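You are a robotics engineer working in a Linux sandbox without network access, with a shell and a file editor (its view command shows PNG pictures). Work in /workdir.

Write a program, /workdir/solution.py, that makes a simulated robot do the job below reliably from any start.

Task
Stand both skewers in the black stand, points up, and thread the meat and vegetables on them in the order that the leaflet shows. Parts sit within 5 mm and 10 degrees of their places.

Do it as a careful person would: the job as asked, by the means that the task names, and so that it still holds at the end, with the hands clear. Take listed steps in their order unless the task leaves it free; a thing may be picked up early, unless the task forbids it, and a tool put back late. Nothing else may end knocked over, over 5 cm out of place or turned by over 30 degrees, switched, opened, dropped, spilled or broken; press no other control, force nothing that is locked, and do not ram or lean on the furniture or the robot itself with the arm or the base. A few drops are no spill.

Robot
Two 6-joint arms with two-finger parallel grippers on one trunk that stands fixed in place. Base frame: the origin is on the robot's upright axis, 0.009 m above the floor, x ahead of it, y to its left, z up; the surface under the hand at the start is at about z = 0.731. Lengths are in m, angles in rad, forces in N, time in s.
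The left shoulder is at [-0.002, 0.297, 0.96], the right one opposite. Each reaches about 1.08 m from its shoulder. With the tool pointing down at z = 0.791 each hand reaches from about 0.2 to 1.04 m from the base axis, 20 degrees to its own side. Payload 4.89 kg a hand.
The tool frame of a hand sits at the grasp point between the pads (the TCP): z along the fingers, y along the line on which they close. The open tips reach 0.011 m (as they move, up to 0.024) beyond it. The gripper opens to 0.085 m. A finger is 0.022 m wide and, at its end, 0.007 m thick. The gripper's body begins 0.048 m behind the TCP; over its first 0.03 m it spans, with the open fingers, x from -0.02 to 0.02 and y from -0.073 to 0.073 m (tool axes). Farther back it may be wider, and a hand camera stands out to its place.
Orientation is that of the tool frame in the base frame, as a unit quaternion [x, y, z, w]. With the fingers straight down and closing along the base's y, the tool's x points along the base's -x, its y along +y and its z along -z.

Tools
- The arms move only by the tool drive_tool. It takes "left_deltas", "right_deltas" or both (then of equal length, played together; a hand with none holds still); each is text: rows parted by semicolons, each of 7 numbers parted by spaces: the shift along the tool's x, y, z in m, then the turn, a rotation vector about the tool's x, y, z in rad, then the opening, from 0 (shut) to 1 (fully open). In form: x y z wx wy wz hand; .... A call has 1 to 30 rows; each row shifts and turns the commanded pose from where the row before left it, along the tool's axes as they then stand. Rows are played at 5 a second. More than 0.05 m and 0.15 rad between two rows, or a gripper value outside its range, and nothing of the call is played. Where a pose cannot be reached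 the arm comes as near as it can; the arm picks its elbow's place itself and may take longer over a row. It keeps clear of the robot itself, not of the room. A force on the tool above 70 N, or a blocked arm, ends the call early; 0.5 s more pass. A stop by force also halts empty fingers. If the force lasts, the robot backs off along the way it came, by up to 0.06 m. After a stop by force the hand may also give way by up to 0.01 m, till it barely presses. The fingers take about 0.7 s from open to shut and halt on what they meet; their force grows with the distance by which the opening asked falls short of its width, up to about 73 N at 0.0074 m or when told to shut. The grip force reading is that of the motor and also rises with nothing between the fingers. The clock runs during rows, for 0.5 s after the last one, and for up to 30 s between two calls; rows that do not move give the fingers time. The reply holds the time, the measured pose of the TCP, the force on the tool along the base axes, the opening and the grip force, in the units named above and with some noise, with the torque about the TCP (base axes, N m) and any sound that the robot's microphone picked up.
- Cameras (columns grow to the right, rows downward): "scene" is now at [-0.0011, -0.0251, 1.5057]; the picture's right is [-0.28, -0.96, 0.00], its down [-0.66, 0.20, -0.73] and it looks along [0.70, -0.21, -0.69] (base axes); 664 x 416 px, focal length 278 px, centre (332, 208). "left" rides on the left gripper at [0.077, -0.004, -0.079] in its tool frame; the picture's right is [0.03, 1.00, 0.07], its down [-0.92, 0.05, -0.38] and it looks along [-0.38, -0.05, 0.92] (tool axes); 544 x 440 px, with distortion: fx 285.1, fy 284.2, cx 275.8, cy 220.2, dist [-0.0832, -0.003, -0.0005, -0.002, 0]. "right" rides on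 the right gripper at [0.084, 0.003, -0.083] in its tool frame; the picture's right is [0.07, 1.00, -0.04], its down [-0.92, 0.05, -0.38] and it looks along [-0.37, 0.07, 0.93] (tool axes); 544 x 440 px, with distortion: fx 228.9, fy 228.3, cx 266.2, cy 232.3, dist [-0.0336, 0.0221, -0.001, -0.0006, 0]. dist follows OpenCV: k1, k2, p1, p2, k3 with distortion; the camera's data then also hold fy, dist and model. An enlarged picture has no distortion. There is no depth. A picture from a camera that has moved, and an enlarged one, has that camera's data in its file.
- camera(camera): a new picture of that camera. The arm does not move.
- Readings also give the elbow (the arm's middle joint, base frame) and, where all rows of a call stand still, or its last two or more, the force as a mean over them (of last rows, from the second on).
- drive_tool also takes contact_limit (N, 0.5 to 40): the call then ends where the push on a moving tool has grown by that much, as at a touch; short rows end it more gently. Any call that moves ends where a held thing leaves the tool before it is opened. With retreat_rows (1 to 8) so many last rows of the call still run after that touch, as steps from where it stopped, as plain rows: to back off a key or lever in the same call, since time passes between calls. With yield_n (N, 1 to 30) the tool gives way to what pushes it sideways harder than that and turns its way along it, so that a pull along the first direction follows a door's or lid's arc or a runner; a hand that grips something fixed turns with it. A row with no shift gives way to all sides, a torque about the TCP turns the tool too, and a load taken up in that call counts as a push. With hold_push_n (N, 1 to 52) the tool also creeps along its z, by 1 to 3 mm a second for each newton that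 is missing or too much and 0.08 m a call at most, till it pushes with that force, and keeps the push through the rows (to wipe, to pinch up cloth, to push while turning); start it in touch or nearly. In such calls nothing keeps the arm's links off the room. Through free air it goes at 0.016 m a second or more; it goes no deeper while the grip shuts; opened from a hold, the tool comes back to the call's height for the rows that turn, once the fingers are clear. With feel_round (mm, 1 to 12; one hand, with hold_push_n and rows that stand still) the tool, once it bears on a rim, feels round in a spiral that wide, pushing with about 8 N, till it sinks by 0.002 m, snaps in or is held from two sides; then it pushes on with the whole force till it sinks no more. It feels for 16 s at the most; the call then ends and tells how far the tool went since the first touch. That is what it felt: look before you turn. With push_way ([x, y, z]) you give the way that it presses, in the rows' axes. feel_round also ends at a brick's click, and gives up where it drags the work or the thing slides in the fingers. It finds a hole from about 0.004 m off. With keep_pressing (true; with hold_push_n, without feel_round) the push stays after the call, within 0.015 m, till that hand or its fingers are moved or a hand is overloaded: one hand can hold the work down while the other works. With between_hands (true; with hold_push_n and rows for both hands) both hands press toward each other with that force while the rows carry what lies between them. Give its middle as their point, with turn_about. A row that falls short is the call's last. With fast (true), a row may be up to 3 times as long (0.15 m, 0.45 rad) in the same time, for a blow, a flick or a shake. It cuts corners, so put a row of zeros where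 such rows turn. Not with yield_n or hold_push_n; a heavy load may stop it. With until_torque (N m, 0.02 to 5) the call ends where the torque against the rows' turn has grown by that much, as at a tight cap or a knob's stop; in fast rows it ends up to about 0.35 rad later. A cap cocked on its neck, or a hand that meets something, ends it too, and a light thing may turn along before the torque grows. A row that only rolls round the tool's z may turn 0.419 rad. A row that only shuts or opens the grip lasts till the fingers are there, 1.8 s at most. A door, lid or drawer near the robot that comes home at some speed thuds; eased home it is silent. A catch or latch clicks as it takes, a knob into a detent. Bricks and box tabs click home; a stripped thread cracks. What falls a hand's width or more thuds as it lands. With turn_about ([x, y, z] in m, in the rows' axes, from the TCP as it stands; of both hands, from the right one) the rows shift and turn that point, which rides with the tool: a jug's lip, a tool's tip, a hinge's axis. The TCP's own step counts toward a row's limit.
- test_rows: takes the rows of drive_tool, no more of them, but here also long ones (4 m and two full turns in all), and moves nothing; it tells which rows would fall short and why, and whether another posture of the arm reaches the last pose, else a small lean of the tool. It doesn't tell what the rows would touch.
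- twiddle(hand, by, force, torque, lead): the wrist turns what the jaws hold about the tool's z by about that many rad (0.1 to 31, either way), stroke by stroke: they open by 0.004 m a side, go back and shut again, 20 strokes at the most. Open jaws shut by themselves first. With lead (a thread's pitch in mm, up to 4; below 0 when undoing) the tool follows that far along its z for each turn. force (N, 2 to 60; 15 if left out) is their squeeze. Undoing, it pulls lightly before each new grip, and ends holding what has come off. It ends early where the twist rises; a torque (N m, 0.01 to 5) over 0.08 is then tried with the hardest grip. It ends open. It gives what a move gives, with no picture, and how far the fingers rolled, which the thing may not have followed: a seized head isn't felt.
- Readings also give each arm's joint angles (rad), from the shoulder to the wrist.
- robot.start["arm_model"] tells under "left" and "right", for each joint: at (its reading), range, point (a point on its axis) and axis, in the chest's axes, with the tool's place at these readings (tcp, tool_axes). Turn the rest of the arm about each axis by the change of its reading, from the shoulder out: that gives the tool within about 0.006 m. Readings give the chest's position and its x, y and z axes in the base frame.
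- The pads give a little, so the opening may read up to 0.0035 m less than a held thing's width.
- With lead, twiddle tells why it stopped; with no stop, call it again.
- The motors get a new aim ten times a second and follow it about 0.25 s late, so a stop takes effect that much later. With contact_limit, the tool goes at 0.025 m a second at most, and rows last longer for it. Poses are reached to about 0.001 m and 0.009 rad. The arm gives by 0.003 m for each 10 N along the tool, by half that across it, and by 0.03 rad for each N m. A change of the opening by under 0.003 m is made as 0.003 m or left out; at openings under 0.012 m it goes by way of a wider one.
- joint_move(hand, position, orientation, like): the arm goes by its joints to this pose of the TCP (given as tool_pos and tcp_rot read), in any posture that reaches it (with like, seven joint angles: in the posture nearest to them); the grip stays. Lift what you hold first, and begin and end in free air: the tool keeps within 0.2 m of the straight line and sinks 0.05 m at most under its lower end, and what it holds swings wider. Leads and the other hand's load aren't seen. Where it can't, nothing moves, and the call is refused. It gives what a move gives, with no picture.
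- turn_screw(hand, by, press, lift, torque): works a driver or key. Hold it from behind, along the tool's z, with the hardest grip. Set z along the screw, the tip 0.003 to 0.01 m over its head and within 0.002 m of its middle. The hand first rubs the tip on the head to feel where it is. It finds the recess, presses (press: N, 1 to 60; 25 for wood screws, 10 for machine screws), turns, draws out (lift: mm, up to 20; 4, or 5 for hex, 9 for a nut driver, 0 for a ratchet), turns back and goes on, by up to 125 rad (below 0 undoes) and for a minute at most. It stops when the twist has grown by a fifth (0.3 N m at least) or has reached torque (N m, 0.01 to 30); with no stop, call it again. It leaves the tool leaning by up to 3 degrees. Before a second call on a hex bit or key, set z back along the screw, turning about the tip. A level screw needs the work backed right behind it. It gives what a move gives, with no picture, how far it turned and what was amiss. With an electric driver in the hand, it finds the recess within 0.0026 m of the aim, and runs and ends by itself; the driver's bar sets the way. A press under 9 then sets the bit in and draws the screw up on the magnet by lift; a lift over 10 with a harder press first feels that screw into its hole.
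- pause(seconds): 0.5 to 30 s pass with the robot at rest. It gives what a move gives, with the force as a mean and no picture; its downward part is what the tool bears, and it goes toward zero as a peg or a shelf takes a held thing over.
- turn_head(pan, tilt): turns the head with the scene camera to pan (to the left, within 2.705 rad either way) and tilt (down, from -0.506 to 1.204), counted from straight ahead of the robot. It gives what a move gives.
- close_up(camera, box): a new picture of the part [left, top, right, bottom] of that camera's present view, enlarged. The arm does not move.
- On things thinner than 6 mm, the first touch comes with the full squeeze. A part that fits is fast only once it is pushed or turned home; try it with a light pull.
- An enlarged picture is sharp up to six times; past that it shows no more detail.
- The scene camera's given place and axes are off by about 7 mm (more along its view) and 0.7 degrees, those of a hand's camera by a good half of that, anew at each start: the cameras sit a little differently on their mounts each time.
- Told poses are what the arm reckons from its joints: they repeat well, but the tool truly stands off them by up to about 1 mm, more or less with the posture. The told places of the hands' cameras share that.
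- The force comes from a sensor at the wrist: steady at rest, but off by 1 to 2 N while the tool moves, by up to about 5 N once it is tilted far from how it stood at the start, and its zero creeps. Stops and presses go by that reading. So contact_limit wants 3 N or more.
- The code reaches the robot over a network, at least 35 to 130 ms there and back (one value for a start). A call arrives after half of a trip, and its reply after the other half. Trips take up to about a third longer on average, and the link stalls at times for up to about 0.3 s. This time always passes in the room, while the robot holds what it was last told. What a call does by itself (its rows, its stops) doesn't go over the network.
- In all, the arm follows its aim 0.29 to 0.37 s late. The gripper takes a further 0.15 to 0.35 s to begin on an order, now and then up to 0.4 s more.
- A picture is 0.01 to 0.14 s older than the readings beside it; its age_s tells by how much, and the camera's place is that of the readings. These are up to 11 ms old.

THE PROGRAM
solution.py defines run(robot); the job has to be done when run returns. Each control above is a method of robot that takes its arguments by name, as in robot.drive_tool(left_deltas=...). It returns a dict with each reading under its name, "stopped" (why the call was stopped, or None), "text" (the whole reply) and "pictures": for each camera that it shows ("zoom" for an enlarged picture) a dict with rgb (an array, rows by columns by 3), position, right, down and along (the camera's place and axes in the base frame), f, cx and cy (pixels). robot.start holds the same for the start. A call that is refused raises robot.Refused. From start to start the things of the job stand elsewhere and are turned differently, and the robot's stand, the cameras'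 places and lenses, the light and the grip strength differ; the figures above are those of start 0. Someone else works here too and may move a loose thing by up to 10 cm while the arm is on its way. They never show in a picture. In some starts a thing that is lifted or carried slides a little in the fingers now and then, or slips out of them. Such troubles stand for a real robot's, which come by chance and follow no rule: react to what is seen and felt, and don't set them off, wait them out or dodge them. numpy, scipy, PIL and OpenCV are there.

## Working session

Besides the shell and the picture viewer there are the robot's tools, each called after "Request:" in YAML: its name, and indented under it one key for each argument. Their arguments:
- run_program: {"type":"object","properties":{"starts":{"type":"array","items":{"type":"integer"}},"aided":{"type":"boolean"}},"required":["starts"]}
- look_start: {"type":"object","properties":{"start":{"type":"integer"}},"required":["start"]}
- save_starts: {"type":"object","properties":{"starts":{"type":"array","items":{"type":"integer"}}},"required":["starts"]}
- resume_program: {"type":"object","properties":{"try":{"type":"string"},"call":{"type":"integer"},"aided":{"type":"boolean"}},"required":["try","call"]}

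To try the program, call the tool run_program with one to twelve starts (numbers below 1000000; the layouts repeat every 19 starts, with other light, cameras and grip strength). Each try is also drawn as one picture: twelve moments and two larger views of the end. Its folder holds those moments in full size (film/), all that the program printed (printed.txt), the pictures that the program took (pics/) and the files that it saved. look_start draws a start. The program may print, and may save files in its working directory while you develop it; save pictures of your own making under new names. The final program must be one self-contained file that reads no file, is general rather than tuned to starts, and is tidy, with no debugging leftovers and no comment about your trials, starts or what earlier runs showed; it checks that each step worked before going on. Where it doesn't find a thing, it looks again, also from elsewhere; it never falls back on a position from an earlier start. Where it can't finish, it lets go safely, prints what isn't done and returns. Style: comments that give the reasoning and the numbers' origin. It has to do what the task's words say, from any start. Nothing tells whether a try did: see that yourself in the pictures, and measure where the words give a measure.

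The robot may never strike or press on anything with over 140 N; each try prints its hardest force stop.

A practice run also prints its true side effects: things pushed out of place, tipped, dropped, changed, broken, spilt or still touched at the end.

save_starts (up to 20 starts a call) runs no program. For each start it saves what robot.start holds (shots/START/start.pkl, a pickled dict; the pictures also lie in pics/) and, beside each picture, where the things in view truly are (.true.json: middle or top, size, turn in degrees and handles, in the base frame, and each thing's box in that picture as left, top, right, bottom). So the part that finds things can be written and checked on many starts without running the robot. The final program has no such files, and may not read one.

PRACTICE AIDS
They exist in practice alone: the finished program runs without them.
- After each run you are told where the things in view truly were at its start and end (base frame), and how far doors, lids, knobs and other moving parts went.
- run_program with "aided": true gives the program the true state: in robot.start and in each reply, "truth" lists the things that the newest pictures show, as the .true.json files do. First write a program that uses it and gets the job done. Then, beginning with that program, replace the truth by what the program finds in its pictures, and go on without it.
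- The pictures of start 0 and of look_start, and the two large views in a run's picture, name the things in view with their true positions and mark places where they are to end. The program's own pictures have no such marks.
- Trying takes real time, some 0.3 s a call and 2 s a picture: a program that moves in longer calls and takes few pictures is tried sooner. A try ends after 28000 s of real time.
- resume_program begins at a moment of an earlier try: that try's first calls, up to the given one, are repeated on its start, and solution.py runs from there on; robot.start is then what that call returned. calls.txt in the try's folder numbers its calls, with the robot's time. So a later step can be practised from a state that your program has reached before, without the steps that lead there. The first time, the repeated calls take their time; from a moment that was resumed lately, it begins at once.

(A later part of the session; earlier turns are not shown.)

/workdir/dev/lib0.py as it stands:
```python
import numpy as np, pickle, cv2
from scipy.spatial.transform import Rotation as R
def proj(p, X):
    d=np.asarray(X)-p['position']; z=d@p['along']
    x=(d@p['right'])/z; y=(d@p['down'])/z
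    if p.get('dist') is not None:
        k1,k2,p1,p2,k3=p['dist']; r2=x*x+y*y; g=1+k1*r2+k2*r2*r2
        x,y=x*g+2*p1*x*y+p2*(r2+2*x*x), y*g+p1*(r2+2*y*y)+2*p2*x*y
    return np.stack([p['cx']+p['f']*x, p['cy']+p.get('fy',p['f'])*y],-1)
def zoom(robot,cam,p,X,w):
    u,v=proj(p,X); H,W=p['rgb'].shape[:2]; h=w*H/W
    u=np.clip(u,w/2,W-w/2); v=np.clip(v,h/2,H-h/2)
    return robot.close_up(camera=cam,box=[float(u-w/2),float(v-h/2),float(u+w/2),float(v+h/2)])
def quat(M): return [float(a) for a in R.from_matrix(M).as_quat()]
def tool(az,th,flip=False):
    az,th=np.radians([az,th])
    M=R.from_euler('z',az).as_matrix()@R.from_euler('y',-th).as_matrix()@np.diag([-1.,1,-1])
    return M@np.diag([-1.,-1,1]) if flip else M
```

View /workdir/tmp/a.png

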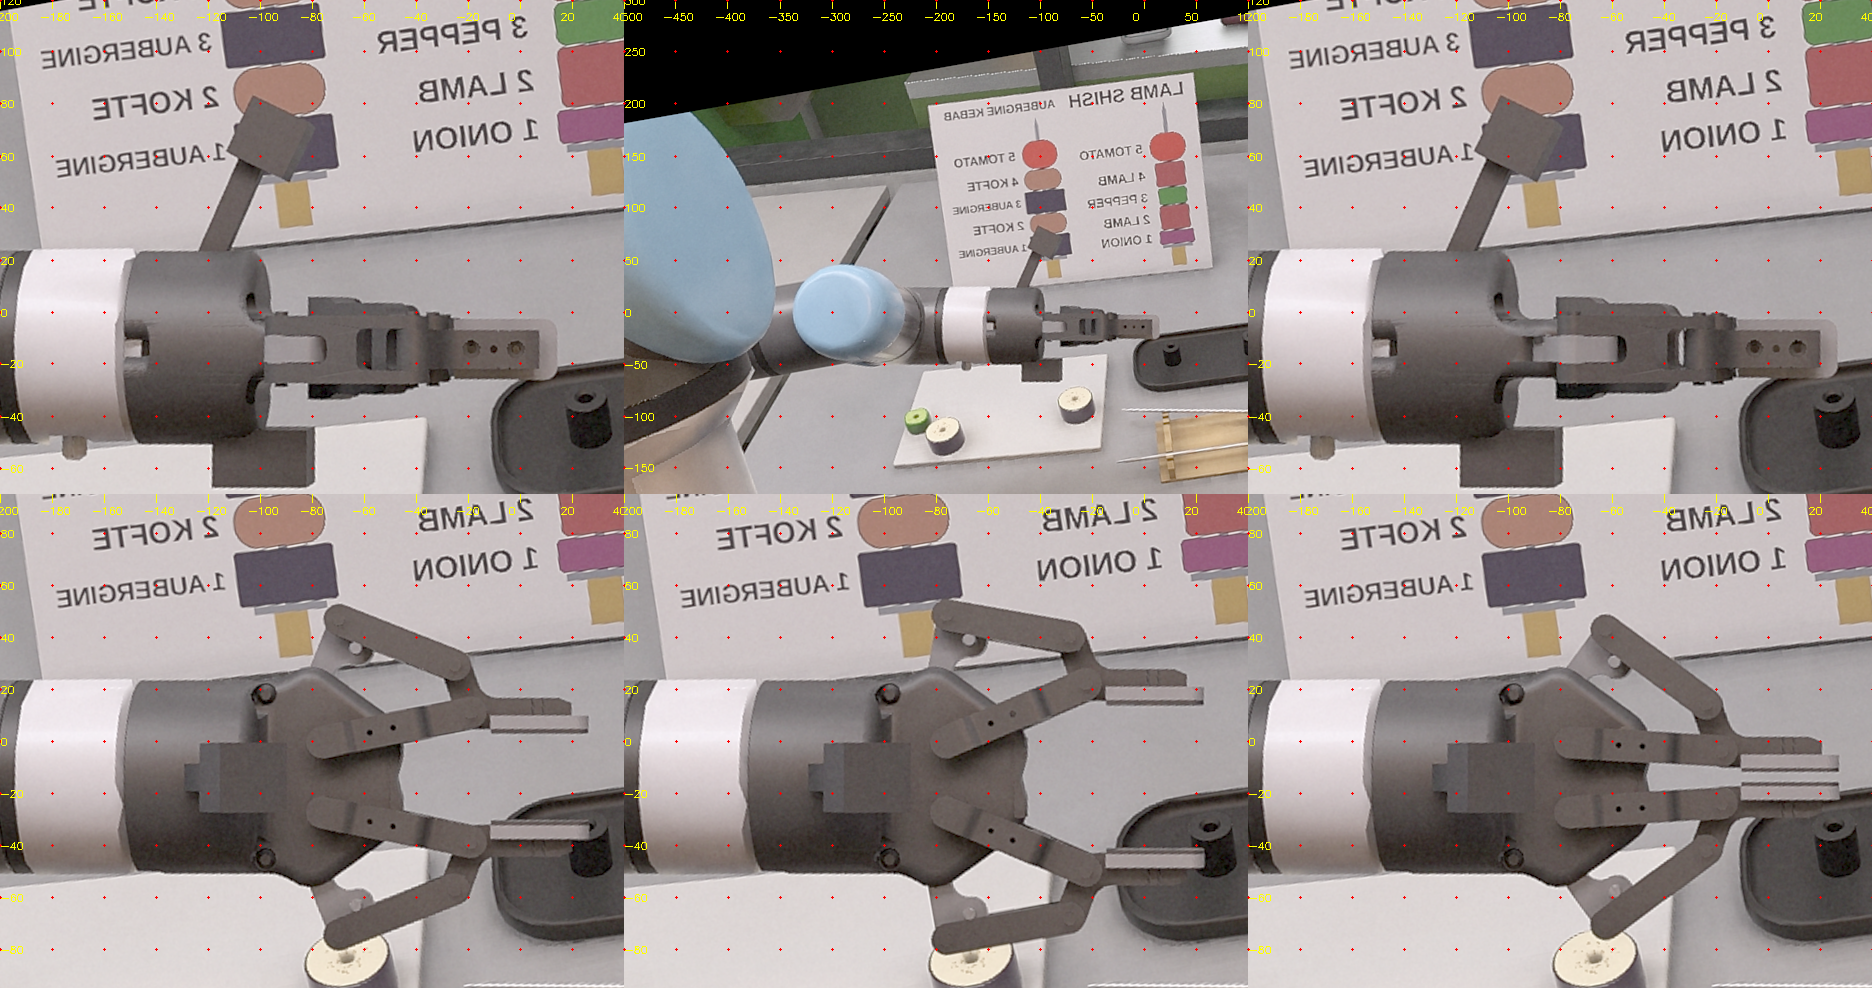

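```bash
cd /workdir; cat > dev/lib1.py <<'E'
from lib0 import *
Z=np.array([0,0,1.])
def unit(v): v=np.asarray(v,float); return v/np.linalg.norm(v)
class Hand:
    def __init__(s,robot,name):
        s.robot,s.name=robot,name; s.side=1 if name=='left' else -1
        s.base=np.array([0.06,0.42*s.side,0.96]); s.read(robot.start); s.sync(); s.grip=s.width/0.085
    def read(s,r):
        n=s.name; s.r=r
        s.P=np.array(r[n+'_tool_pos']); s.M=R.from_quat(r[n+'_tcp_rot']).as_matrix()
        s.F=np.array(r[n+'_contact_force']); s.T=np.array(r[n+'_torque']); s.width=r[n+'_gripper_width']; s.gf=r[n+'_grip_force']; s.q=np.array(r[n+'_joint angles'])
    def sync(s): s.cP,s.cM=s.P.copy(),s.M.copy()
    def ik(s,P,M):
        z=M[:,2]; W=P-0.242*z-s.base; rho=np.hypot(*W[:2])
        phi=np.arctan2(W[1],W[0])+s.side*np.arcsin(0.134/rho)
        u=np.array([np.cos(phi),np.sin(phi),0]); a=np.cross(Z,u); n=-unit(np.cross(a,z))
        W4=W-0.1*n; r,h=W4@u,W4[2]; d=np.hypot(r,h)
        c=(d*d-0.425**2-0.392**2)/(2*0.425*0.392)
        if abs(c)>1: return None
        q3=np.arccos(c); q1=np.arctan2(r,h)-np.arctan2(0.392*np.sin(q3),0.425+0.392*c)
        q4=q1+q3+np.arctan2(n[2],n@u); q5=np.arccos(-s.side*z@a)
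        q6=s.side*np.arctan2(np.cross(n,M[:,0])@z,-n@M[:,0])
        return np.array([-s.side*phi,q1,0,q3,q4,q5,q6])
    def jump(s,P,M):
        q=s.ik(np.asarray(P),M); assert q is not None and abs(q[6])<3.05,q
        r=s.robot.joint_move(hand=s.name,position=[float(v) for v in P],orientation=quat(M),like=[float(v) for v in q])
        s.read(r); s.cP,s.cM=np.array(P,float),M
        if r['stopped'] or np.abs(s.q-q).max()>0.05: print('jump',r['stopped'],q.round(3),s.q)
        return r
    def move(s,P=None,M=None,grip=None,step=0.03,turn=0.12,still=0,**kw):
        P=s.cP if P is None else np.asarray(P,float); M=s.cM if M is None else M
        if grip is not None: s.grip=grip
        w=R.from_matrix(s.cM.T@M).as_rotvec(); d=P-s.cP
        n=max(1,int(np.ceil(max(np.linalg.norm(d)/step,np.linalg.norm(w)/turn))))
        rows=[];Mi=s.cM; dM=R.from_rotvec(w/n).as_matrix()
        for i in range(n):
            rows.append([*(Mi.T@d/n),*(w/n),s.grip]); Mi=Mi@dM
        rows+=[[0]*6+[s.grip]]*still
        for i in range(0,len(rows),30):
            r=s.robot.drive_tool(**{s.name+'_deltas':';'.join(' '.join('%.6f'%v for v in row) for row in rows[i:i+30])},**kw)
            s.read(r)
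            if r['stopped']: print('stopped:',r['stopped']); s.sync(); return r
        s.cP,s.cM=P.copy(),M
        return r
    def show(s,tag=''):
        print(tag,'t',s.r['time_s'],'P',s.P,'err',(1000*(s.P-s.cP)).round(1),'F',s.F,'T',s.T,'w',s.width,'gf',s.gf)
    def pic(s): 
        r=s.robot.camera(camera=s.name); s.truth=r.get('truth'); s.p=r['pictures'][s.name]; return s.p
    def zoom(s,X,k):
        return zoom(s.robot,s.name,s.p,X,544/k)['pictures']['zoom']
def campose(h,X,M,dist):
    "TCP so that camera is dist above X"
    c=h.M.T@(h.p['position']-h.P)
    return np.asarray(X)+dist*Z-M@c
E
cat > solution.py <<'E'
import sys; sys.path.insert(0,'/workdir/dev')
from lib1 import *
def run(robot):
    L,Rt=Hand(robot,'left'),Hand(robot,'right')
    T=robot.start['truth']; print(type(T), str(T)[:300])
    T=T['things'] if isinstance(T,dict) else T
    for h in (L,Rt): print(h.ik(h.P,h.M).round(3),h.q); h.pic()
    out=[]
    def look(h,t,az,k,dist=0.19,th=49):
        M=tool(az,th,True); X=np.array(t['centre'])
        P=campose(h,X,M,dist)
        if h.P[2]<0.9: h.move(h.cP+0.05*Z)
        h.jump(P+0.05*Z,M); h.move(P,still=2); h.show(t['name']); print(h.q)
        p=h.pic(); out.append((t,h.r,p,h.zoom(X,k)))
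    L.jump([0.5,0.5,1.05],tool(0,0))
    for t in T:
        if t['name'].split()[-1] in('round','chunk','tomato') : look(Rt,t,-35,4)
    for t in T:
        if t['name']=='steel skewer': look(Rt,t,90,1.5,0.22,45)
    for t in T:
        if t['name']=='skewer stand': look(Rt,t,30,1.5,0.22,45)
    Rt.move(Rt.cP+0.1*Z); Rt.jump([0.5,-0.6,1.05],tool(0,0))
    for t in T:
        if t['name'].split()[-1] in('cube','ball') : look(L,t,0,4)
    pickle.dump(out,open('out.pkl','wb'))
E
```

```text
(no output)
```

Request:
run_program:
  starts: [0]
  aided: true

```text
start 0: the program crashed; ended at 50 s after 49 calls; force stops 0; side effects: none; picture: runs/007_start0/film.png
truly, at the start (base frame, m): skewer stand middle [0.874, -0.188, 0.749], turned -102.0 degrees; steel skewer middle [0.685, -0.169, 0.758], turned 172.0 degrees; steel skewer middle [0.748, -0.177, 0.758], turned -176.0 degrees; red onion round middle [0.916, -0.496, 0.739], turned 24.0 degrees; lamb cube middle [0.781, 0.137, 0.745], turned -162.0 degrees; green pepper chunk middle [0.722, -0.564, 0.751], turned -19.0 degrees; lamb cube middle [0.681, -0.01, 0.745], turned 63.0 degrees; small tomato middle [0.927, -0.652, 0.747], turned -102.0 degrees; aubergine round middle [0.695, -0.513, 0.754], turned -8.0 degrees; kofte ball middle [0.828, -0.004, 0.753], turned 148.0 degrees; aubergine round middle [0.757, -0.352, 0.754], turned 172.0 degrees; kofte ball middle [0.932, -0.028, 0.749], turned -121.0 degrees; small tomato middle [0.919, -0.581, 0.747], turned 91.0 degrees; vegetable board middle [0.765, -0.457, 0.736], turned -99.0 degrees; skewer rest middle [0.719, -0.152, 0.746], turned -103.0 degrees
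truly, at the end (base frame, m): skewer stand middle [0.874, -0.188, 0.749], turned -102.0 degrees; steel skewer middle [0.685, -0.169, 0.758], turned 172.0 degrees; steel skewer middle [0.748, -0.177, 0.758], turned -176.0 degrees; red onion round middle [0.916, -0.496, 0.739], turned 24.0 degrees; lamb cube middle [0.781, 0.137, 0.745], turned -162.0 degrees; green pepper chunk middle [0.722, -0.564, 0.751], turned -19.0 degrees; lamb cube middle [0.681, -0.01, 0.745], turned 63.0 degrees; small tomato middle [0.927, -0.652, 0.747], turned -102.0 degrees; aubergine round middle [0.695, -0.513, 0.754], turned -8.0 degrees; kofte ball middle [0.828, -0.004, 0.753], turned 148.0 degrees; aubergine round middle [0.757, -0.352, 0.754], turned 172.0 degrees; kofte ball middle [0.932, -0.028, 0.749], turned -121.0 degrees; small tomato middle [0.919, -0.581, 0.747], turned 91.0 degrees; vegetable board middle [0.765, -0.457, 0.736], turned -99.0 degrees
.572 0.464] [0.463 0.326 0.    1.354 1.681 1.571 0.463]
[-0.355  0.071  0.     1.714  1.787  1.57  -0.355] [-0.354  0.072  0.     1.712  1.785  1.571 -0.354]
red onion round t 7.0 P [ 0.9217 -0.4977  0.8102] err [-0.2 -0.  -0.3] F [-0.6  0.6  0. ] T [-0.09 -0.06  0.08] w 0.085 gf 0.1
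[-0.15   1.018  0.     1.368  3.185  1.916 -2.829]
green pepper chunk t 11.1 P [ 0.7274 -0.5659  0.8226] err [-0.5  0.   0.1] F [-0.8  0.5 -0.1] T [-0.08 -0.08  0.08] w 0.085 gf 0.1
[-0.339  0.749  0.     2.011  3.595  1.778 -2.964]
small tomato t 15.3 P [ 0.932  -0.6541  0.8189] err [-0.1 -0.3  0.1] F [-0.2  0.4  0.3] T [-0.04  0.01  0.06] w 0.085 gf 0.1
[-0.36   1.051  0.     1.272  3.161  1.763 -2.978]
aubergine round t 19.6 P [ 0.7003 -0.5148  0.8254] err [-0.2 -0.1 -0.2] F [-0.2  0.3  0. ] T [-0.07 -0.05  0.06] w 0.085 gf 0.0
[-0.255  0.712  0.     2.1    3.632  1.84  -2.904]
aubergine round t 23.3 P [ 0.762  -0.3533  0.8258] err [-0.3  0.4  0.1] F [0.  0.2 0.4] T [-0.03  0.01  0.06] w 0.085 gf 0.1
[ 0.066  0.78   0.     1.859  3.367  2.059 -2.651]
small tomato t 27.4 P [ 0.924  -0.5827  0.8185] err [-0.3  0.1 -0.1] F [-0.3  0.5  0.6] T [-0.04  0.01  0.05] w 0.085 gf 0.1
[-0.269  1.018  0.     1.347  3.19   1.827 -2.913]
steel skewer t 35.6 P [ 0.6835 -0.1718  0.8599] err [ 0.1 -0.2  0.2] F [-0.1 -0.4  0.2] T [-0.06 -0.01 -0.02] w 0.085 gf 0.2
[-0.093  0.585  0.     1.763  2.251  0.785  1.436]
steel skewer t 39.2 P [ 0.7466 -0.1792  0.8598] err [0.2 0.4 0.1] F [ 0.  -0.5 -0.2] T [0.01 0.   0.  ] w 0.085 gf 0.1
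[-0.096  0.696  0.     1.553  2.152  0.785  1.433]
skewer stand t 44.1 P [ 0.8709 -0.188   0.8502] err [ 0.  -0.1 -0.2] F [-0.6 -1.1  0.5] T [ 0.   -0.04  0.09] w 0.085 gf 0.1
[0.017 0.852 0.    1.529 3.1   1.22  2.768]
Traceback (most recent call last):
  File "solution.py", line 24, in run
    if t['name'].split()[-1] in('cube','ball') : look(L,t,0,4)
                                                 ~~~~^^^^^^^^^
  File "solution.py", line 13, in look
    h.jump(P+0.05*Z,M); h.move(P,still=2); h.show(t['name']); print(h.q)
    ~~~~~~^^^^^^^^^^^^
  File "/workdir/dev/lib1.py", line 25, in jump
    q=s.ik(np.asarray(P),M); assert q is not None and abs(q[6])<3.05,q
                                    ^^^^^^^^^^^^^^^^^^^^^^^^^^^^^^^^
AssertionError: None
```

```bash
cd /workdir; ls runs/007_start0/pics | grep png | tr '\n' ' '; python3 -c "
import cv2,glob,numpy as np
f=sorted(glob.glob('runs/007_start0/pics/*zoom*.png'))
g=sorted(glob.glob('runs/007_start0/pics/*right*.png'))
i=[cv2.imread(x) for x in f]; j=[cv2.imread(x) for x in g]
ims=[i[0],i[1],i[2],i[3],j[2],j[5],i[6],i[7],i[8]]
cv2.imwrite('tmp/a.png',np.vstack([np.hstack(ims[k:k+3]) for k in (0,3,6)]))"
```

```text
000_left.png 000_right.png 000_scene.png 001_left.png 002_right.png 007_right.png 008_zoom.png 013_right.png 014_zoom.png 018_right.png 019_zoom.png 024_right.png 025_zoom.png 030_right.png 031_zoom.png 036_right.png 037_zoom.png 042_right.png 043_zoom.png 048_right.png 049_zoom.png 053_right.png 054_zoom.png Traceback (most recent call last):
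  File "<string>", line 7, in <module>
    cv2.imwrite('tmp/a.png',np.vstack([np.hstack(ims[k:k+3]) for k in (0,3,6)]))
                                       ~~~~~~~~~^^^^^^^^^^^^
    return _nx.concatenate(arrs, 1, dtype=dtype, casting=casting)
           ~~~~~~~~~~~~~~~^^^^^^^^^^^^^^^^^^^^^^^^^^^^^^^^^^^^^^^
ValueError: all the input array dimensions except for the concatenation axis must match exactly, but along dimension 0, the array at index 0 has size 442 and the array at index 1 has size 440
```

View /workdir/tmp/a.png

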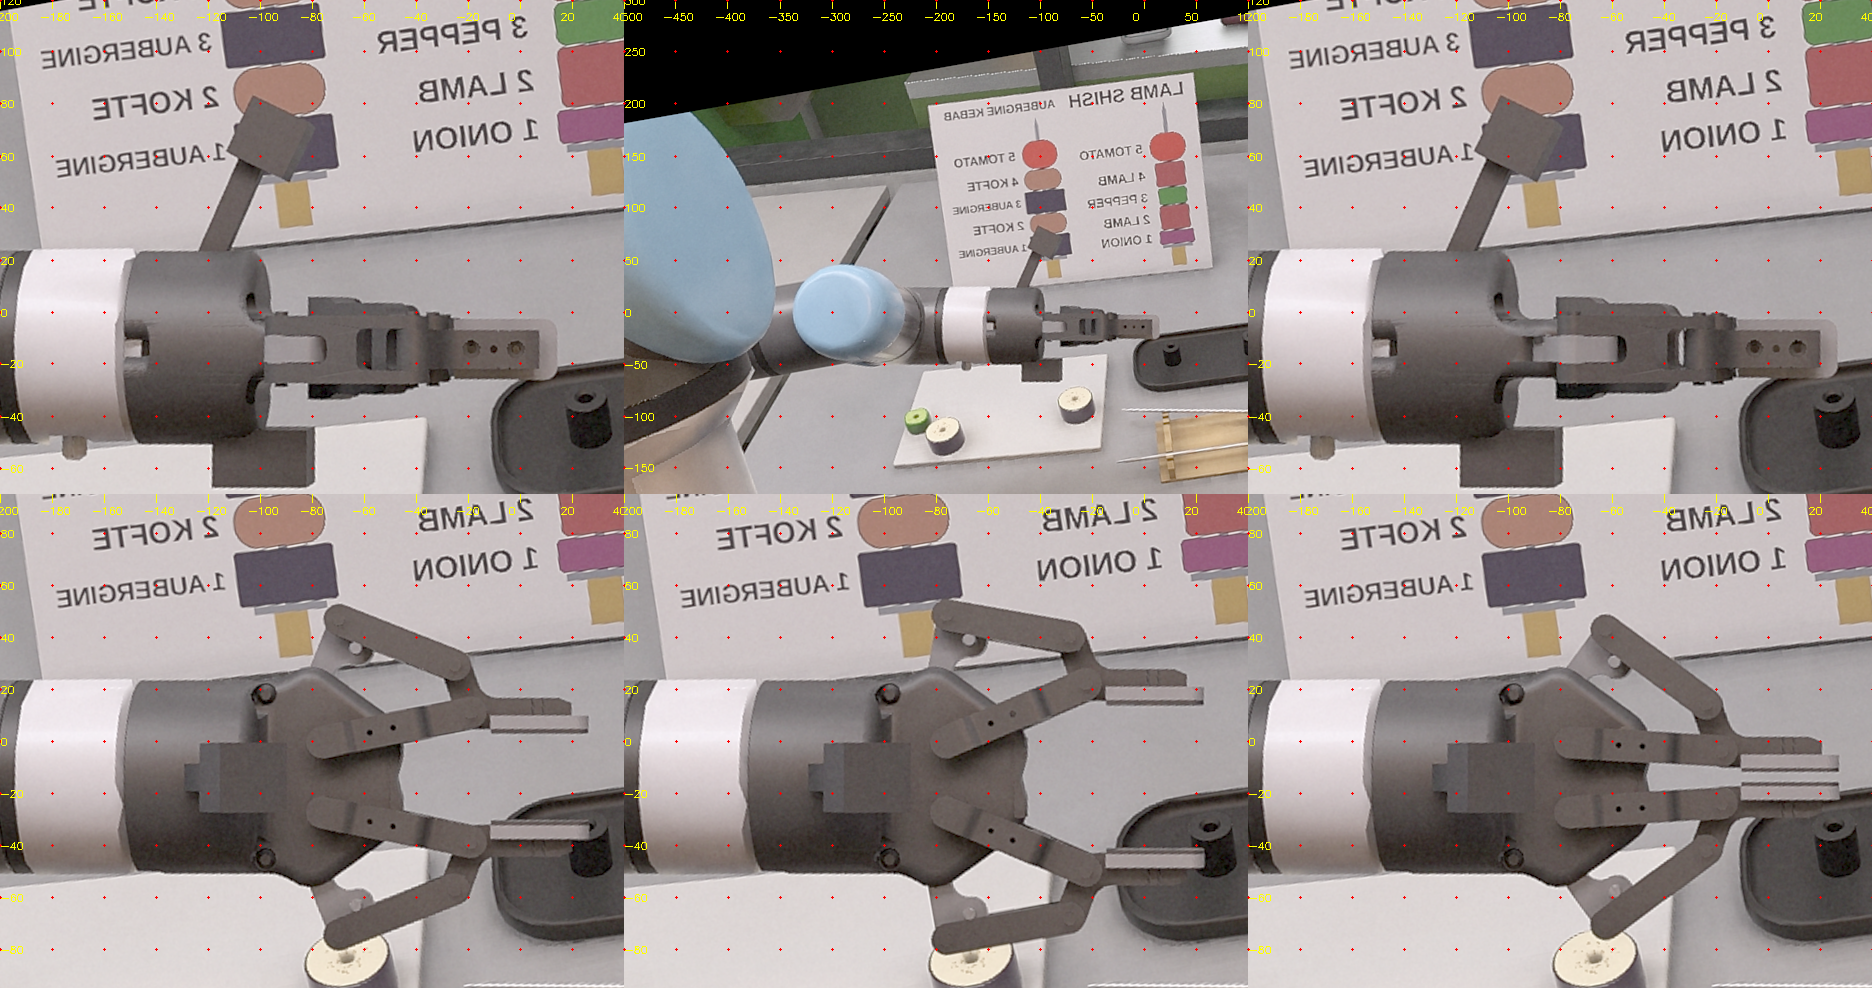

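```bash
cd /workdir; cat > dev/mt.py <<'E'
import cv2,sys,glob,numpy as np,os
def montage(ims,out='/workdir/tmp/a.png',cols=3,w=480,labels=None):
    cells=[]
    for k,im in enumerate(ims):
        lab=labels[k] if labels else None
        if isinstance(im,str): lab=lab or os.path.basename(im)[:-4]; im=cv2.imread(im)
        if im.ndim==2: im=cv2.cvtColor(im,cv2.COLOR_GRAY2BGR)
        im=cv2.resize(im,(w,int(w*im.shape[0]/im.shape[1])),interpolation=cv2.INTER_AREA if im.shape[1]>w else cv2.INTER_CUBIC)
        if lab: cv2.putText(im,lab,(3,13),0,0.42,(0,0,0),3);cv2.putText(im,lab,(3,13),0,0.42,(0,255,255),1)
        cells.append(im)
    H=max(c.shape[0] for c in cells); rows=-(-len(cells)//cols)
    o=np.zeros((rows*H,cols*w,3),np.uint8)
    for k,c in enumerate(cells): o[k//cols*H:k//cols*H+c.shape[0],k%cols*w:k%cols*w+w]=c
    if os.path.exists(out): os.remove(out)
    cv2.imwrite(out,o)
if __name__=='__main__':
    montage(sys.argv[3:],cols=int(sys.argv[1]),w=int(sys.argv[2]))
E
rm tmp/a.png; cd runs/007_start0/pics; python3 ../../../dev/mt.py 3 500 008_zoom.png 014_zoom.png 019_zoom.png 025_zoom.png 013_right.png 030_right.png 043_zoom.png 049_zoom.png 054_zoom.png; cat 008_zoom.json 007_right.json
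```

```text
{"position": [0.9163, -0.4954, 0.9288], "right": [-0.5601, -0.8239, 0.0873], "down": [-0.7606, 0.4695, -0.4484], "along": [0.3283, -0.3176, -0.8896], "f": 896.9, "cx": 356.4, "cy": -232.1, "age_s": 0.038}{"position": [0.9163, -0.4954, 0.9287], "right": [-0.5601, -0.8239, 0.0873], "down": [-0.7606, 0.4695, -0.4484], "along": [0.3283, -0.3176, -0.8896], "f": 228.9, "cx": 266.2, "cy": 232.3, "fy": 228.3, "dist": [-0.0336, 0.0221, -0.001, -0.0006, 0], "model": "radial", "age_s": 0.031}
```

View /workdir/tmp/a.png

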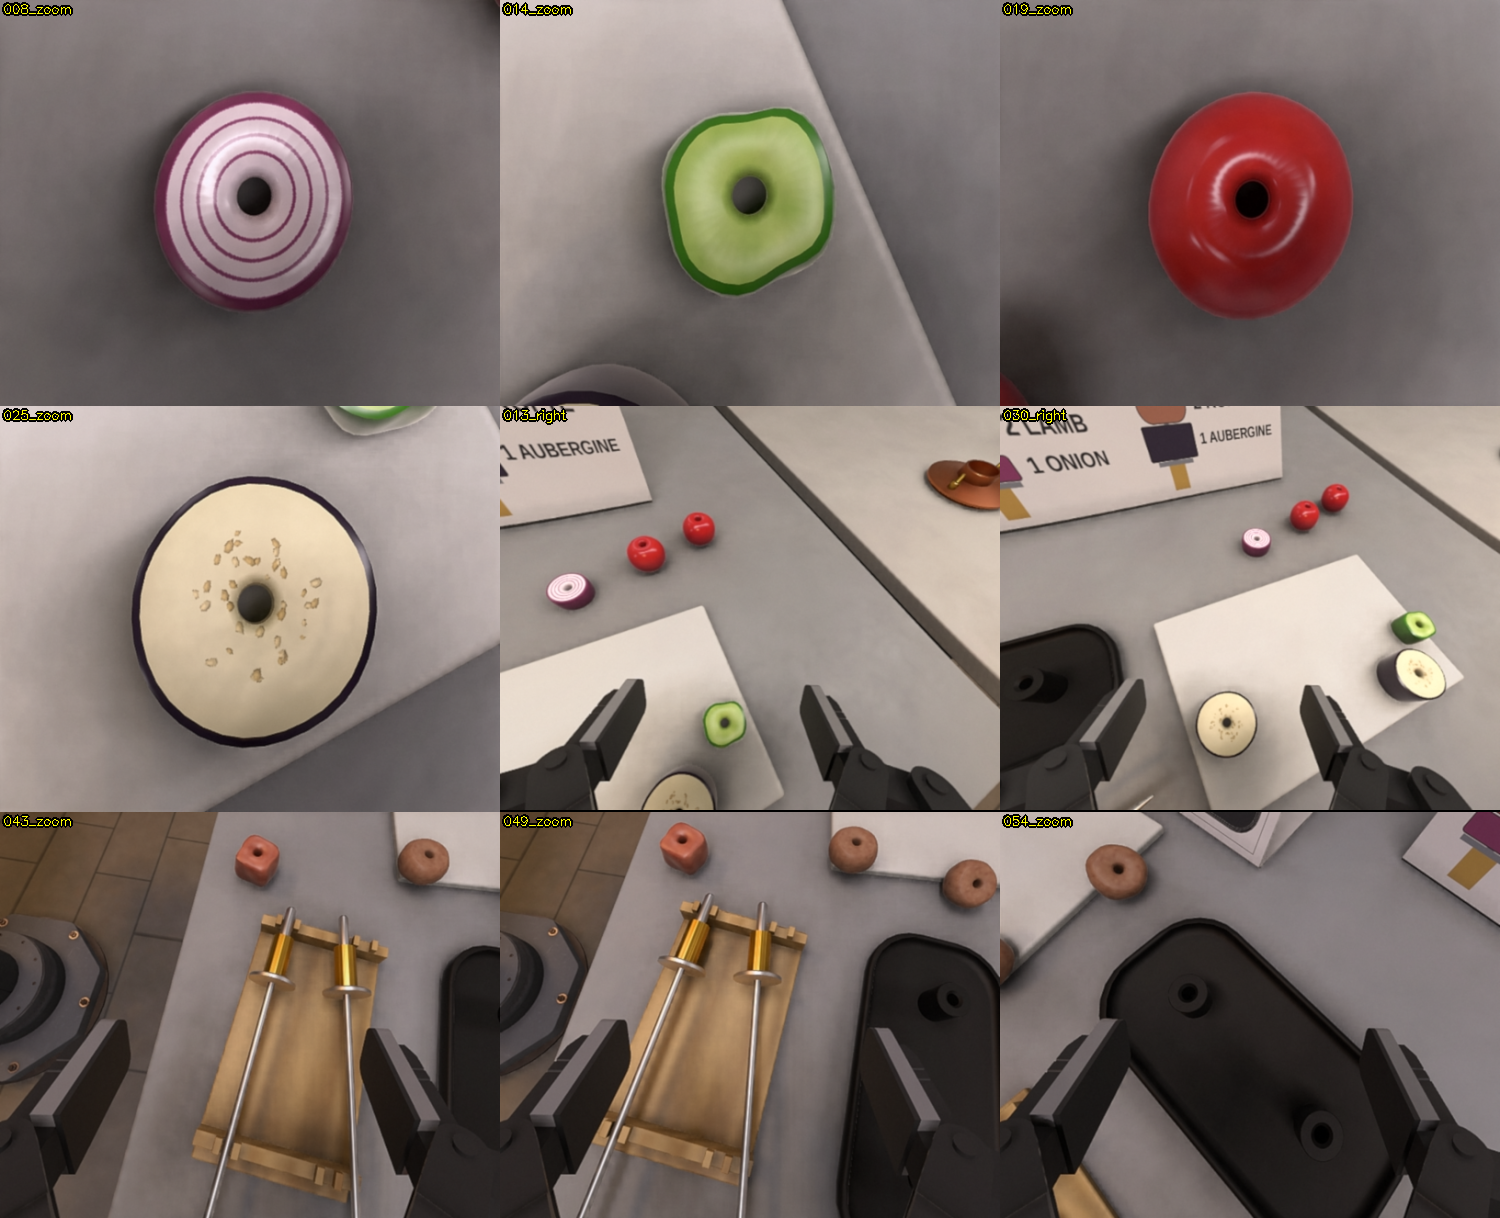

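```bash
cd /workdir; cat >> dev/lib0.py <<'E'
def loadpic(f):
    import json
    f=f[:-4] if f.endswith('.png') else f
    p={k:(np.array(v) if isinstance(v,list) else v) for k,v in json.load(open(f+'.json')).items()}
    p['rgb']=cv2.imread(f+'.png')[...,::-1].copy(); return p
def rect(p,O,a,b,lim,s,gamma=1,grid=10):
    "plane O + u a + v b, lim in mm (u0,u1,v0,v1), s px/mm"
    uu=lim[0]+np.arange(int((lim[1]-lim[0])*s))/s; vv=lim[3]-np.arange(int((lim[3]-lim[2])*s))/s
    X=np.asarray(O)+uu[None,:,None]*np.asarray(a)/1000+vv[:,None,None]*np.asarray(b)/1000
    uv=proj(p,X).astype(np.float32)
    im=cv2.remap(np.ascontiguousarray(p['rgb'][...,::-1]),uv[...,0],uv[...,1],cv2.INTER_CUBIC)
    im=(255*(im/255.)**gamma).astype(np.uint8)
    if grid:
      for u in range(-500,501,grid):
        x=int((u-lim[0])*s); cv2.putText(im,str(u),(x-10,12),0,0.33,(0,255,255))
        for v in range(-500,501,grid):
            y=int((lim[3]-v)*s); cv2.circle(im,(x,y),1,(0,0,255),-1); cv2.putText(im,str(v),(0,y+4),0,0.33,(0,255,255))
    return im
E
cat > tmp/g.py <<'E'
import sys; sys.path.insert(0,'/workdir/dev')
from lib0 import *
def d(a): a=np.radians(a); return np.array([np.cos(a),np.sin(a),0])
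a=rect(loadpic('runs/007_start0/pics/043_zoom'),[0.685,-0.169,0.758],d(-98),d(-8),(-125,125,-30,30),5.6)
b=rect(loadpic('runs/003_start0/pics/007_zoom'),[0.685,-0.169,0.758],d(-98),d(-8),(-125,125,-20,60),5.6)
c=rect(loadpic('runs/007_start0/pics/054_zoom'),[0.874,-0.188,0.767],d(-102),d(-12),(-125,125,-60,60),5.6,0.45)
cv2.imwrite('tmp/a.png',np.vstack([a,c]))
E
python3 tmp/g.py
```

```text
(no output)
```

View /workdir/tmp/a.png

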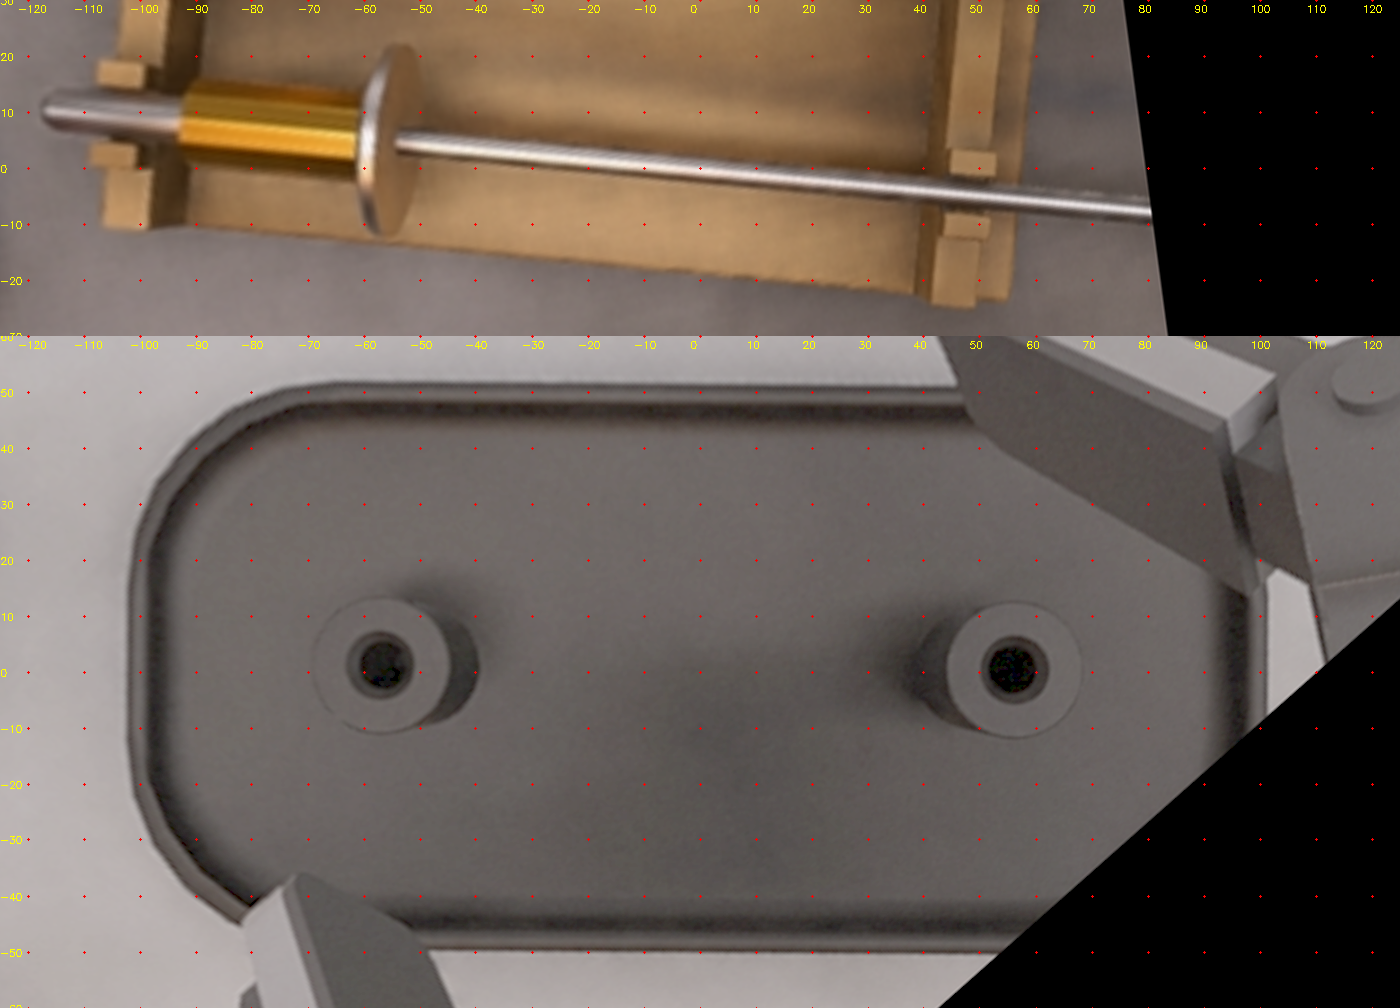

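```bash
cd /workdir; cat > solution.py <<'E'
import sys; sys.path.insert(0,'/workdir/dev')
from lib1 import *
def dv(a): a=np.radians(a); return np.array([np.cos(a),np.sin(a),0])
def scene(robot,X,w):
    p=robot.start['pictures']['scene']; return zoom(robot,'scene',p,X,w)
def run(robot):
    L,h=Hand(robot,'left'),Hand(robot,'right')
    L.jump([0.5,0.5,1.05],tool(0,0))
    d=dv(-103); G=np.array([0.685,-0.169,0.758])-0.029*d; P0=np.array([-0.003,0,0.015])
    M=tool(77,45,True); P=G-M@P0
    h.jump(P+0.1*Z,M); h.move(P+0.03*Z,grip=0.3,still=3); h.pic()
    h.move(P,step=0.005,contact_limit=6); h.show('down'); h.pic()
    h.move(grip=0,still=5); h.show('shut'); h.pic()
    h.move(P+0.15*Z,step=0.02,still=3); h.show('lifted'); h.pic()
    S=np.array([0.874,-0.188,0.767])-0.055*dv(-102)
    M=tool(15,45); P=S+0.083*Z-M@P0
    h.jump(P+0.12*Z,M); h.show('jumped'); print(h.q)
    h.move(P+0.01*Z,still=3); h.show('above'); h.pic(); h.zoom(S+0.035*Z,2.2); scene(robot,S+0.05*Z,110)
    r=h.move(P-0.03*Z,step=0.002,contact_limit=8); h.show('in'); print(h.P-P, r['text'][:300]); h.move(still=3); h.show('rest'); h.pic(); h.zoom(S+0.035*Z,2.2)
E
```

```text
(no output)
```

Request:
run_program:
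  starts: [0]
  aided: true

```text
start 0: the program ran to its end; ended at 26 s after 19 calls; force stops 0; side effects: st skewer0 is still touched; picture: runs/008_start0/film.png
truly, at the start (base frame, m): skewer stand middle [0.874, -0.188, 0.749], turned -102.0 degrees; steel skewer middle [0.685, -0.169, 0.758], turned 172.0 degrees; steel skewer middle [0.748, -0.177, 0.758], turned -176.0 degrees; red onion round middle [0.916, -0.496, 0.739], turned 24.0 degrees; lamb cube middle [0.781, 0.137, 0.745], turned -162.0 degrees; green pepper chunk middle [0.722, -0.564, 0.751], turned -19.0 degrees; lamb cube middle [0.681, -0.01, 0.745], turned 63.0 degrees; small tomato middle [0.927, -0.652, 0.747], turned -102.0 degrees; aubergine round middle [0.695, -0.513, 0.754], turned -8.0 degrees; kofte ball middle [0.828, -0.004, 0.753], turned 148.0 degrees; aubergine round middle [0.757, -0.352, 0.754], turned 172.0 degrees; kofte ball middle [0.932, -0.028, 0.749], turned -121.0 degrees; small tomato middle [0.919, -0.581, 0.747], turned 91.0 degrees; vegetable board middle [0.765, -0.457, 0.736], turned -99.0 degrees; skewer rest middle [0.719, -0.152, 0.746], turned -103.0 degrees
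truly, at the end (base frame, m): skewer stand middle [0.873, -0.188, 0.749], turned -102.0 degrees; steel skewer middle [0.885, -0.135, 0.853], turned 15.0 degrees; steel skewer middle [0.748, -0.177, 0.758], turned -176.0 degrees; red onion round middle [0.916, -0.496, 0.739], turned 24.0 degrees; lamb cube middle [0.781, 0.137, 0.745], turned -162.0 degrees; green pepper chunk middle [0.722, -0.564, 0.751], turned -19.0 degrees; lamb cube middle [0.681, -0.01, 0.745], turned 63.0 degrees; small tomato middle [0.927, -0.652, 0.747], turned -102.0 degrees; aubergine round middle [0.695, -0.513, 0.754], turned -8.0 degrees; kofte ball middle [0.828, -0.004, 0.753], turned 148.0 degrees; aubergine round middle [0.757, -0.352, 0.754], turned 172.0 degrees; kofte ball middle [0.932, -0.028, 0.749], turned -121.0 degrees; small tomato middle [0.919, -0.581, 0.747], turned 91.0 degrees; skewer rest middle [0.719, -0.152, 0.746], turned -103.0 degrees; meat board middle [0.906, 0.083, 0.736], turned -92.0 degrees; kebab leaflet middle [1.121, 0.089, 0.864], turned -96.0 degrees
down t 9.1 P [ 0.6897 -0.1486  0.7709] err [0.1 0.4 0.2] F [-1.2 -0.6  0.1] T [-0.02 -0.11 -0.09] w 0.0257 gf 0.1
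shut t 11.5 P [ 0.6897 -0.1486  0.7708] err [0.1 0.4 0.1] F [-1.2 -0.4  1. ] T [-0.04 -0.1  -0.09] w 0.0047 gf 70.5
lifted t 14.4 P [ 0.6895 -0.149   0.9218] err [-0.1  0.   1.1] F [-0.4 -0.7 -1.7] T [ 0.02 -0.04 -0.02] w 0.0047 gf 69.5
jumped t 17.7 P [ 0.873  -0.1375  0.9787] err [-0.1 -0.   0.2] F [-1.4 -0.7 -0.9] T [-0.01 -0.13  0.08] w 0.0047 gf 70.3
[ 0.157  0.696  0.     1.428  2.904  1.497 -0.072]
above t 19.7 P [ 0.8733 -0.1372  0.8684] err [ 0.2  0.3 -0.1] F [-1.1 -0.6 -0.8] T [-0.02 -0.11  0.09] w 0.0047 gf 70.3
in t 24.7 P [ 0.8732 -0.1375  0.8328] err [ 0.1 -0.   4.3] F [-1.5 -0.7  4.3] T [-0.03 -0.04  0.09] w 0.0047 gf 69.9
[ 5.90856391e-05 -3.88940630e-06 -2.56852814e-02] time_s: 24.7
left_tool_pos: [0.4999, 0.5001, 1.0501]
left_tcp_rot: [0.0, 1.0, 0.0, 0.001]
left_contact_force: [0.1, -0.3, 0.0]
left_torque: [0.07, 0.0, -0.01]
left_gripper_width: 0.085
left_grip_force: 0.1
left_joint angles: [-0.485, -0.131, 0.0, 1.932, 1.801, 1.571, -0.485]
left_elbow: [0.014, 0.38
rest t 26.1 P [ 0.8732 -0.1375  0.8328] err [ 0.1 -0.   4.3] F [-1.4 -0.7  4.2] T [-0.03 -0.03  0.08] w 0.0047 gf 70.5
```

```bash
cd /workdir/runs/008_start0/pics; ls *.png | tr '\n' ' '; python3 ../../../dev/mt.py 3 500 $(ls *.png | tail -9)
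```

```text
000_left.png 000_right.png 000_scene.png 005_right.png 007_right.png 010_right.png 012_right.png 016_right.png 017_zoom.png 018_zoom.png 022_right.png 023_zoom.png 
```

View /workdir/tmp/a.png

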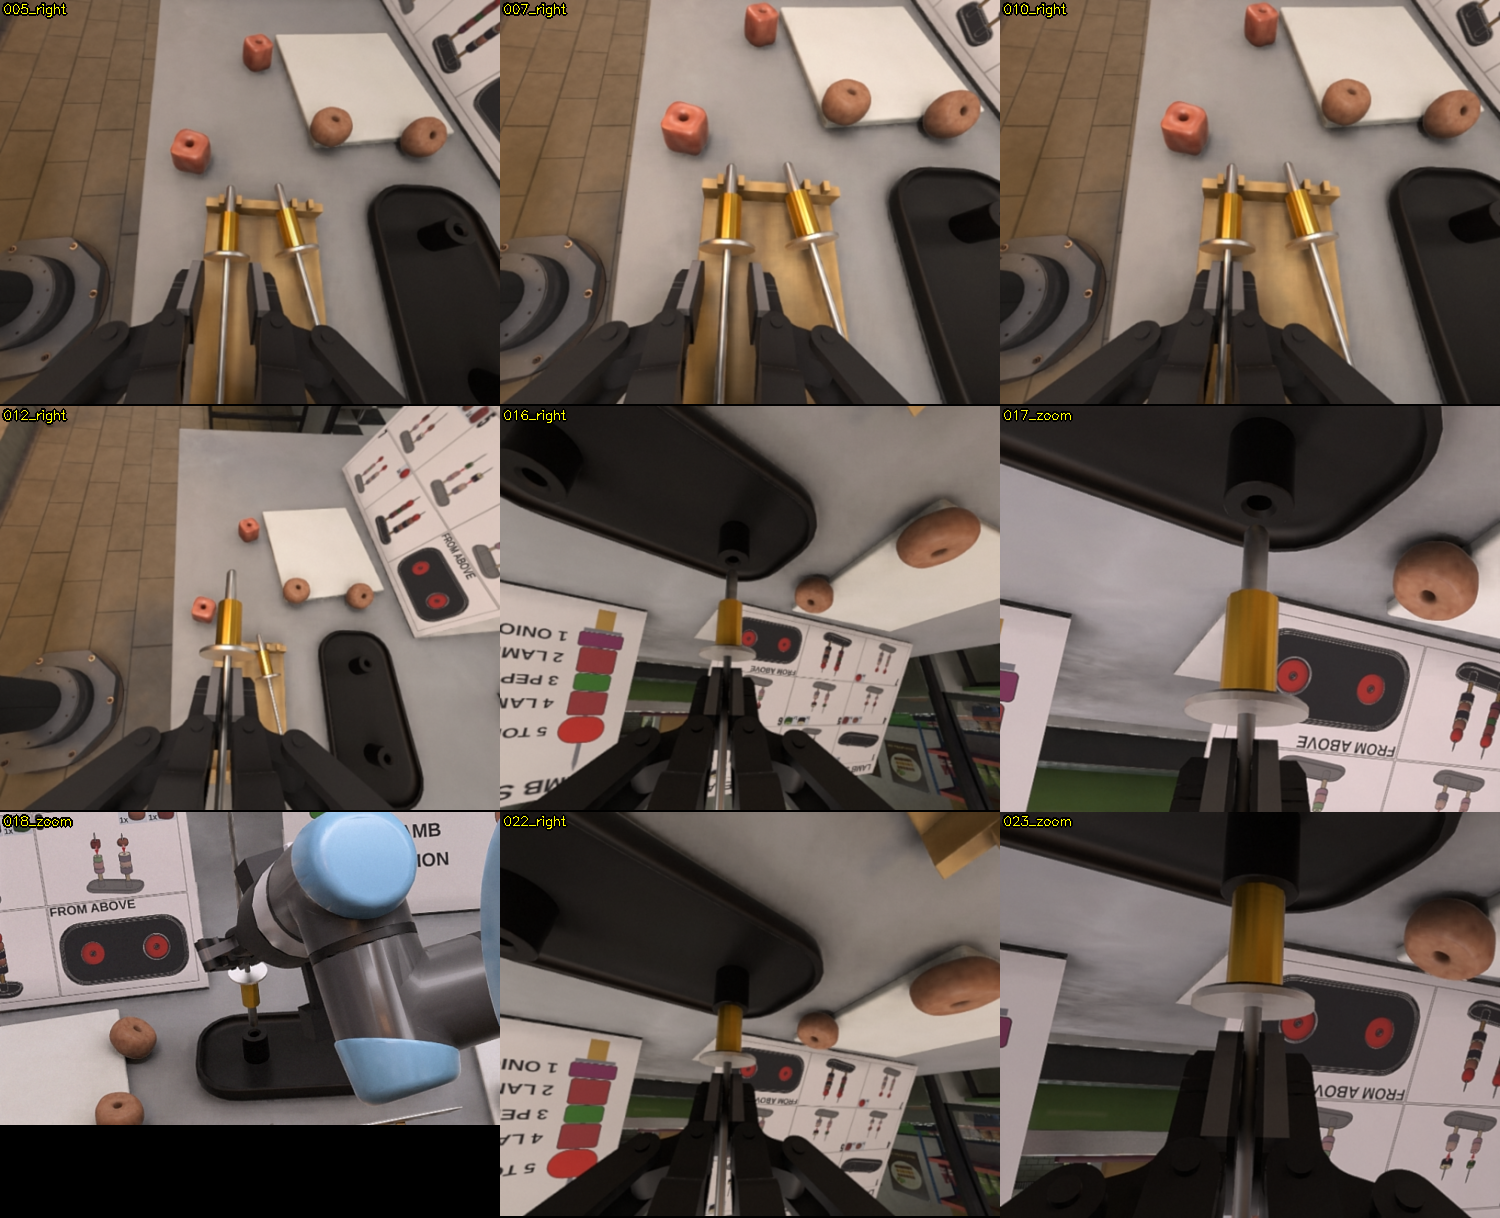

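```bash
cd /workdir; tail -5 runs/008_start0/calls.txt; cat > solution.py <<'E'
import sys; sys.path.insert(0,'/workdir/dev')
from lib1 import *
def dv(a): a=np.radians(a); return np.array([np.cos(a),np.sin(a),0])
def extra(r): return [l for l in r['text'].split('\n') if not l.startswith(('left','right','chest','head','time'))]
def run(robot):
    L,h=Hand(robot,'left'),Hand(robot,'right'); h.grip=0
    sp=robot.camera(camera='scene')['pictures']['scene']
    def scene(X,w): return zoom(robot,'scene',sp,X,w)
    P=h.P.copy()
    r=h.move(P-0.004*Z,step=0.001,still=3); h.show('pushed'); print(extra(r))
    r=h.move(P+0.002*Z,step=0.001,still=3); h.show('pull'); print(extra(r))
    r=h.move(P+0.006*Z,step=0.001,still=3); h.show('pull'); print(extra(r))
    r=h.move(P-0.01*Z,step=0.001,contact_limit=6); h.show('again'); print(extra(r),r.keys()); h.sync()
    h.move(grip=0.4,still=4); h.show('open')
    h.move(h.cP-0.06*h.cM[:,2]); h.move(h.cP+0.1*Z); h.pic()
    print([t for t in h.truth if t['name'].startswith(('steel','skewer st'))])
    # onion
    M=tool(-25,49,True); P0=np.array([-0.009,0,0.021])
    X=np.array([0.916,-0.496,0.731]); P=X+0.005*Z-M@P0
    h.jump(P+0.15*Z,M); h.move(P+0.01*Z,grip=0.65,still=2); h.show('over')
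    r=h.move(P-0.01*Z,step=0.001,contact_limit=4); h.show('touch'); print(extra(r),h.P-P); h.sync()
    h.move(h.cP+0.003*Z,still=2); h.show('up')
    for w in (42,38.5,44,37.5,44,36.5,44,37.5):
        h.move(grip=w/85,still=4); h.show('w%.1f'%w)
    h.pic(); h.zoom(X+0.016*Z,3)
    G=h.M.T@(X-h.P); print('G',G)
    h.move(h.cP+0.27*Z,still=3); h.show('lift'); h.pic()
    tip=np.array([0.885,-0.135,0.965]); M=tool(-10,49,True); P=tip-M@G
    h.move(P+0.02*Z,M,still=3); h.show('at'); print(h.q); h.pic(); h.zoom(tip,3); scene(tip-0.05*Z,130)
    for z in (0.015,0.03,0.06,0.10,0.14,0.175):
        r=h.move(P-z*Z,step=0.003,contact_limit=5); h.show('down %.3f'%z); print(extra(r))
        if z in(0.03,0.14): h.pic(); scene(tip-0.08*Z,130)
        if np.linalg.norm(h.P-h.cP)>0.002: h.sync(); break
    h.move(still=3); h.show('rest'); print(h.P-P)
    h.move(grip=0.65,still=4); h.show('open'); h.pic()
    h.move(h.cP-0.06*dv(-10)+0.02*Z); h.move(h.cP+0.1*Z); h.pic()
    print([t for t in h.truth if t['name'].startswith(('steel','red','skewer st'))])
E
```

```text
15 19.8 s close_up
16 24.7 s drive_tool
17 26.1 s drive_tool
18 26.1 s camera
19 26.2 s close_up
```

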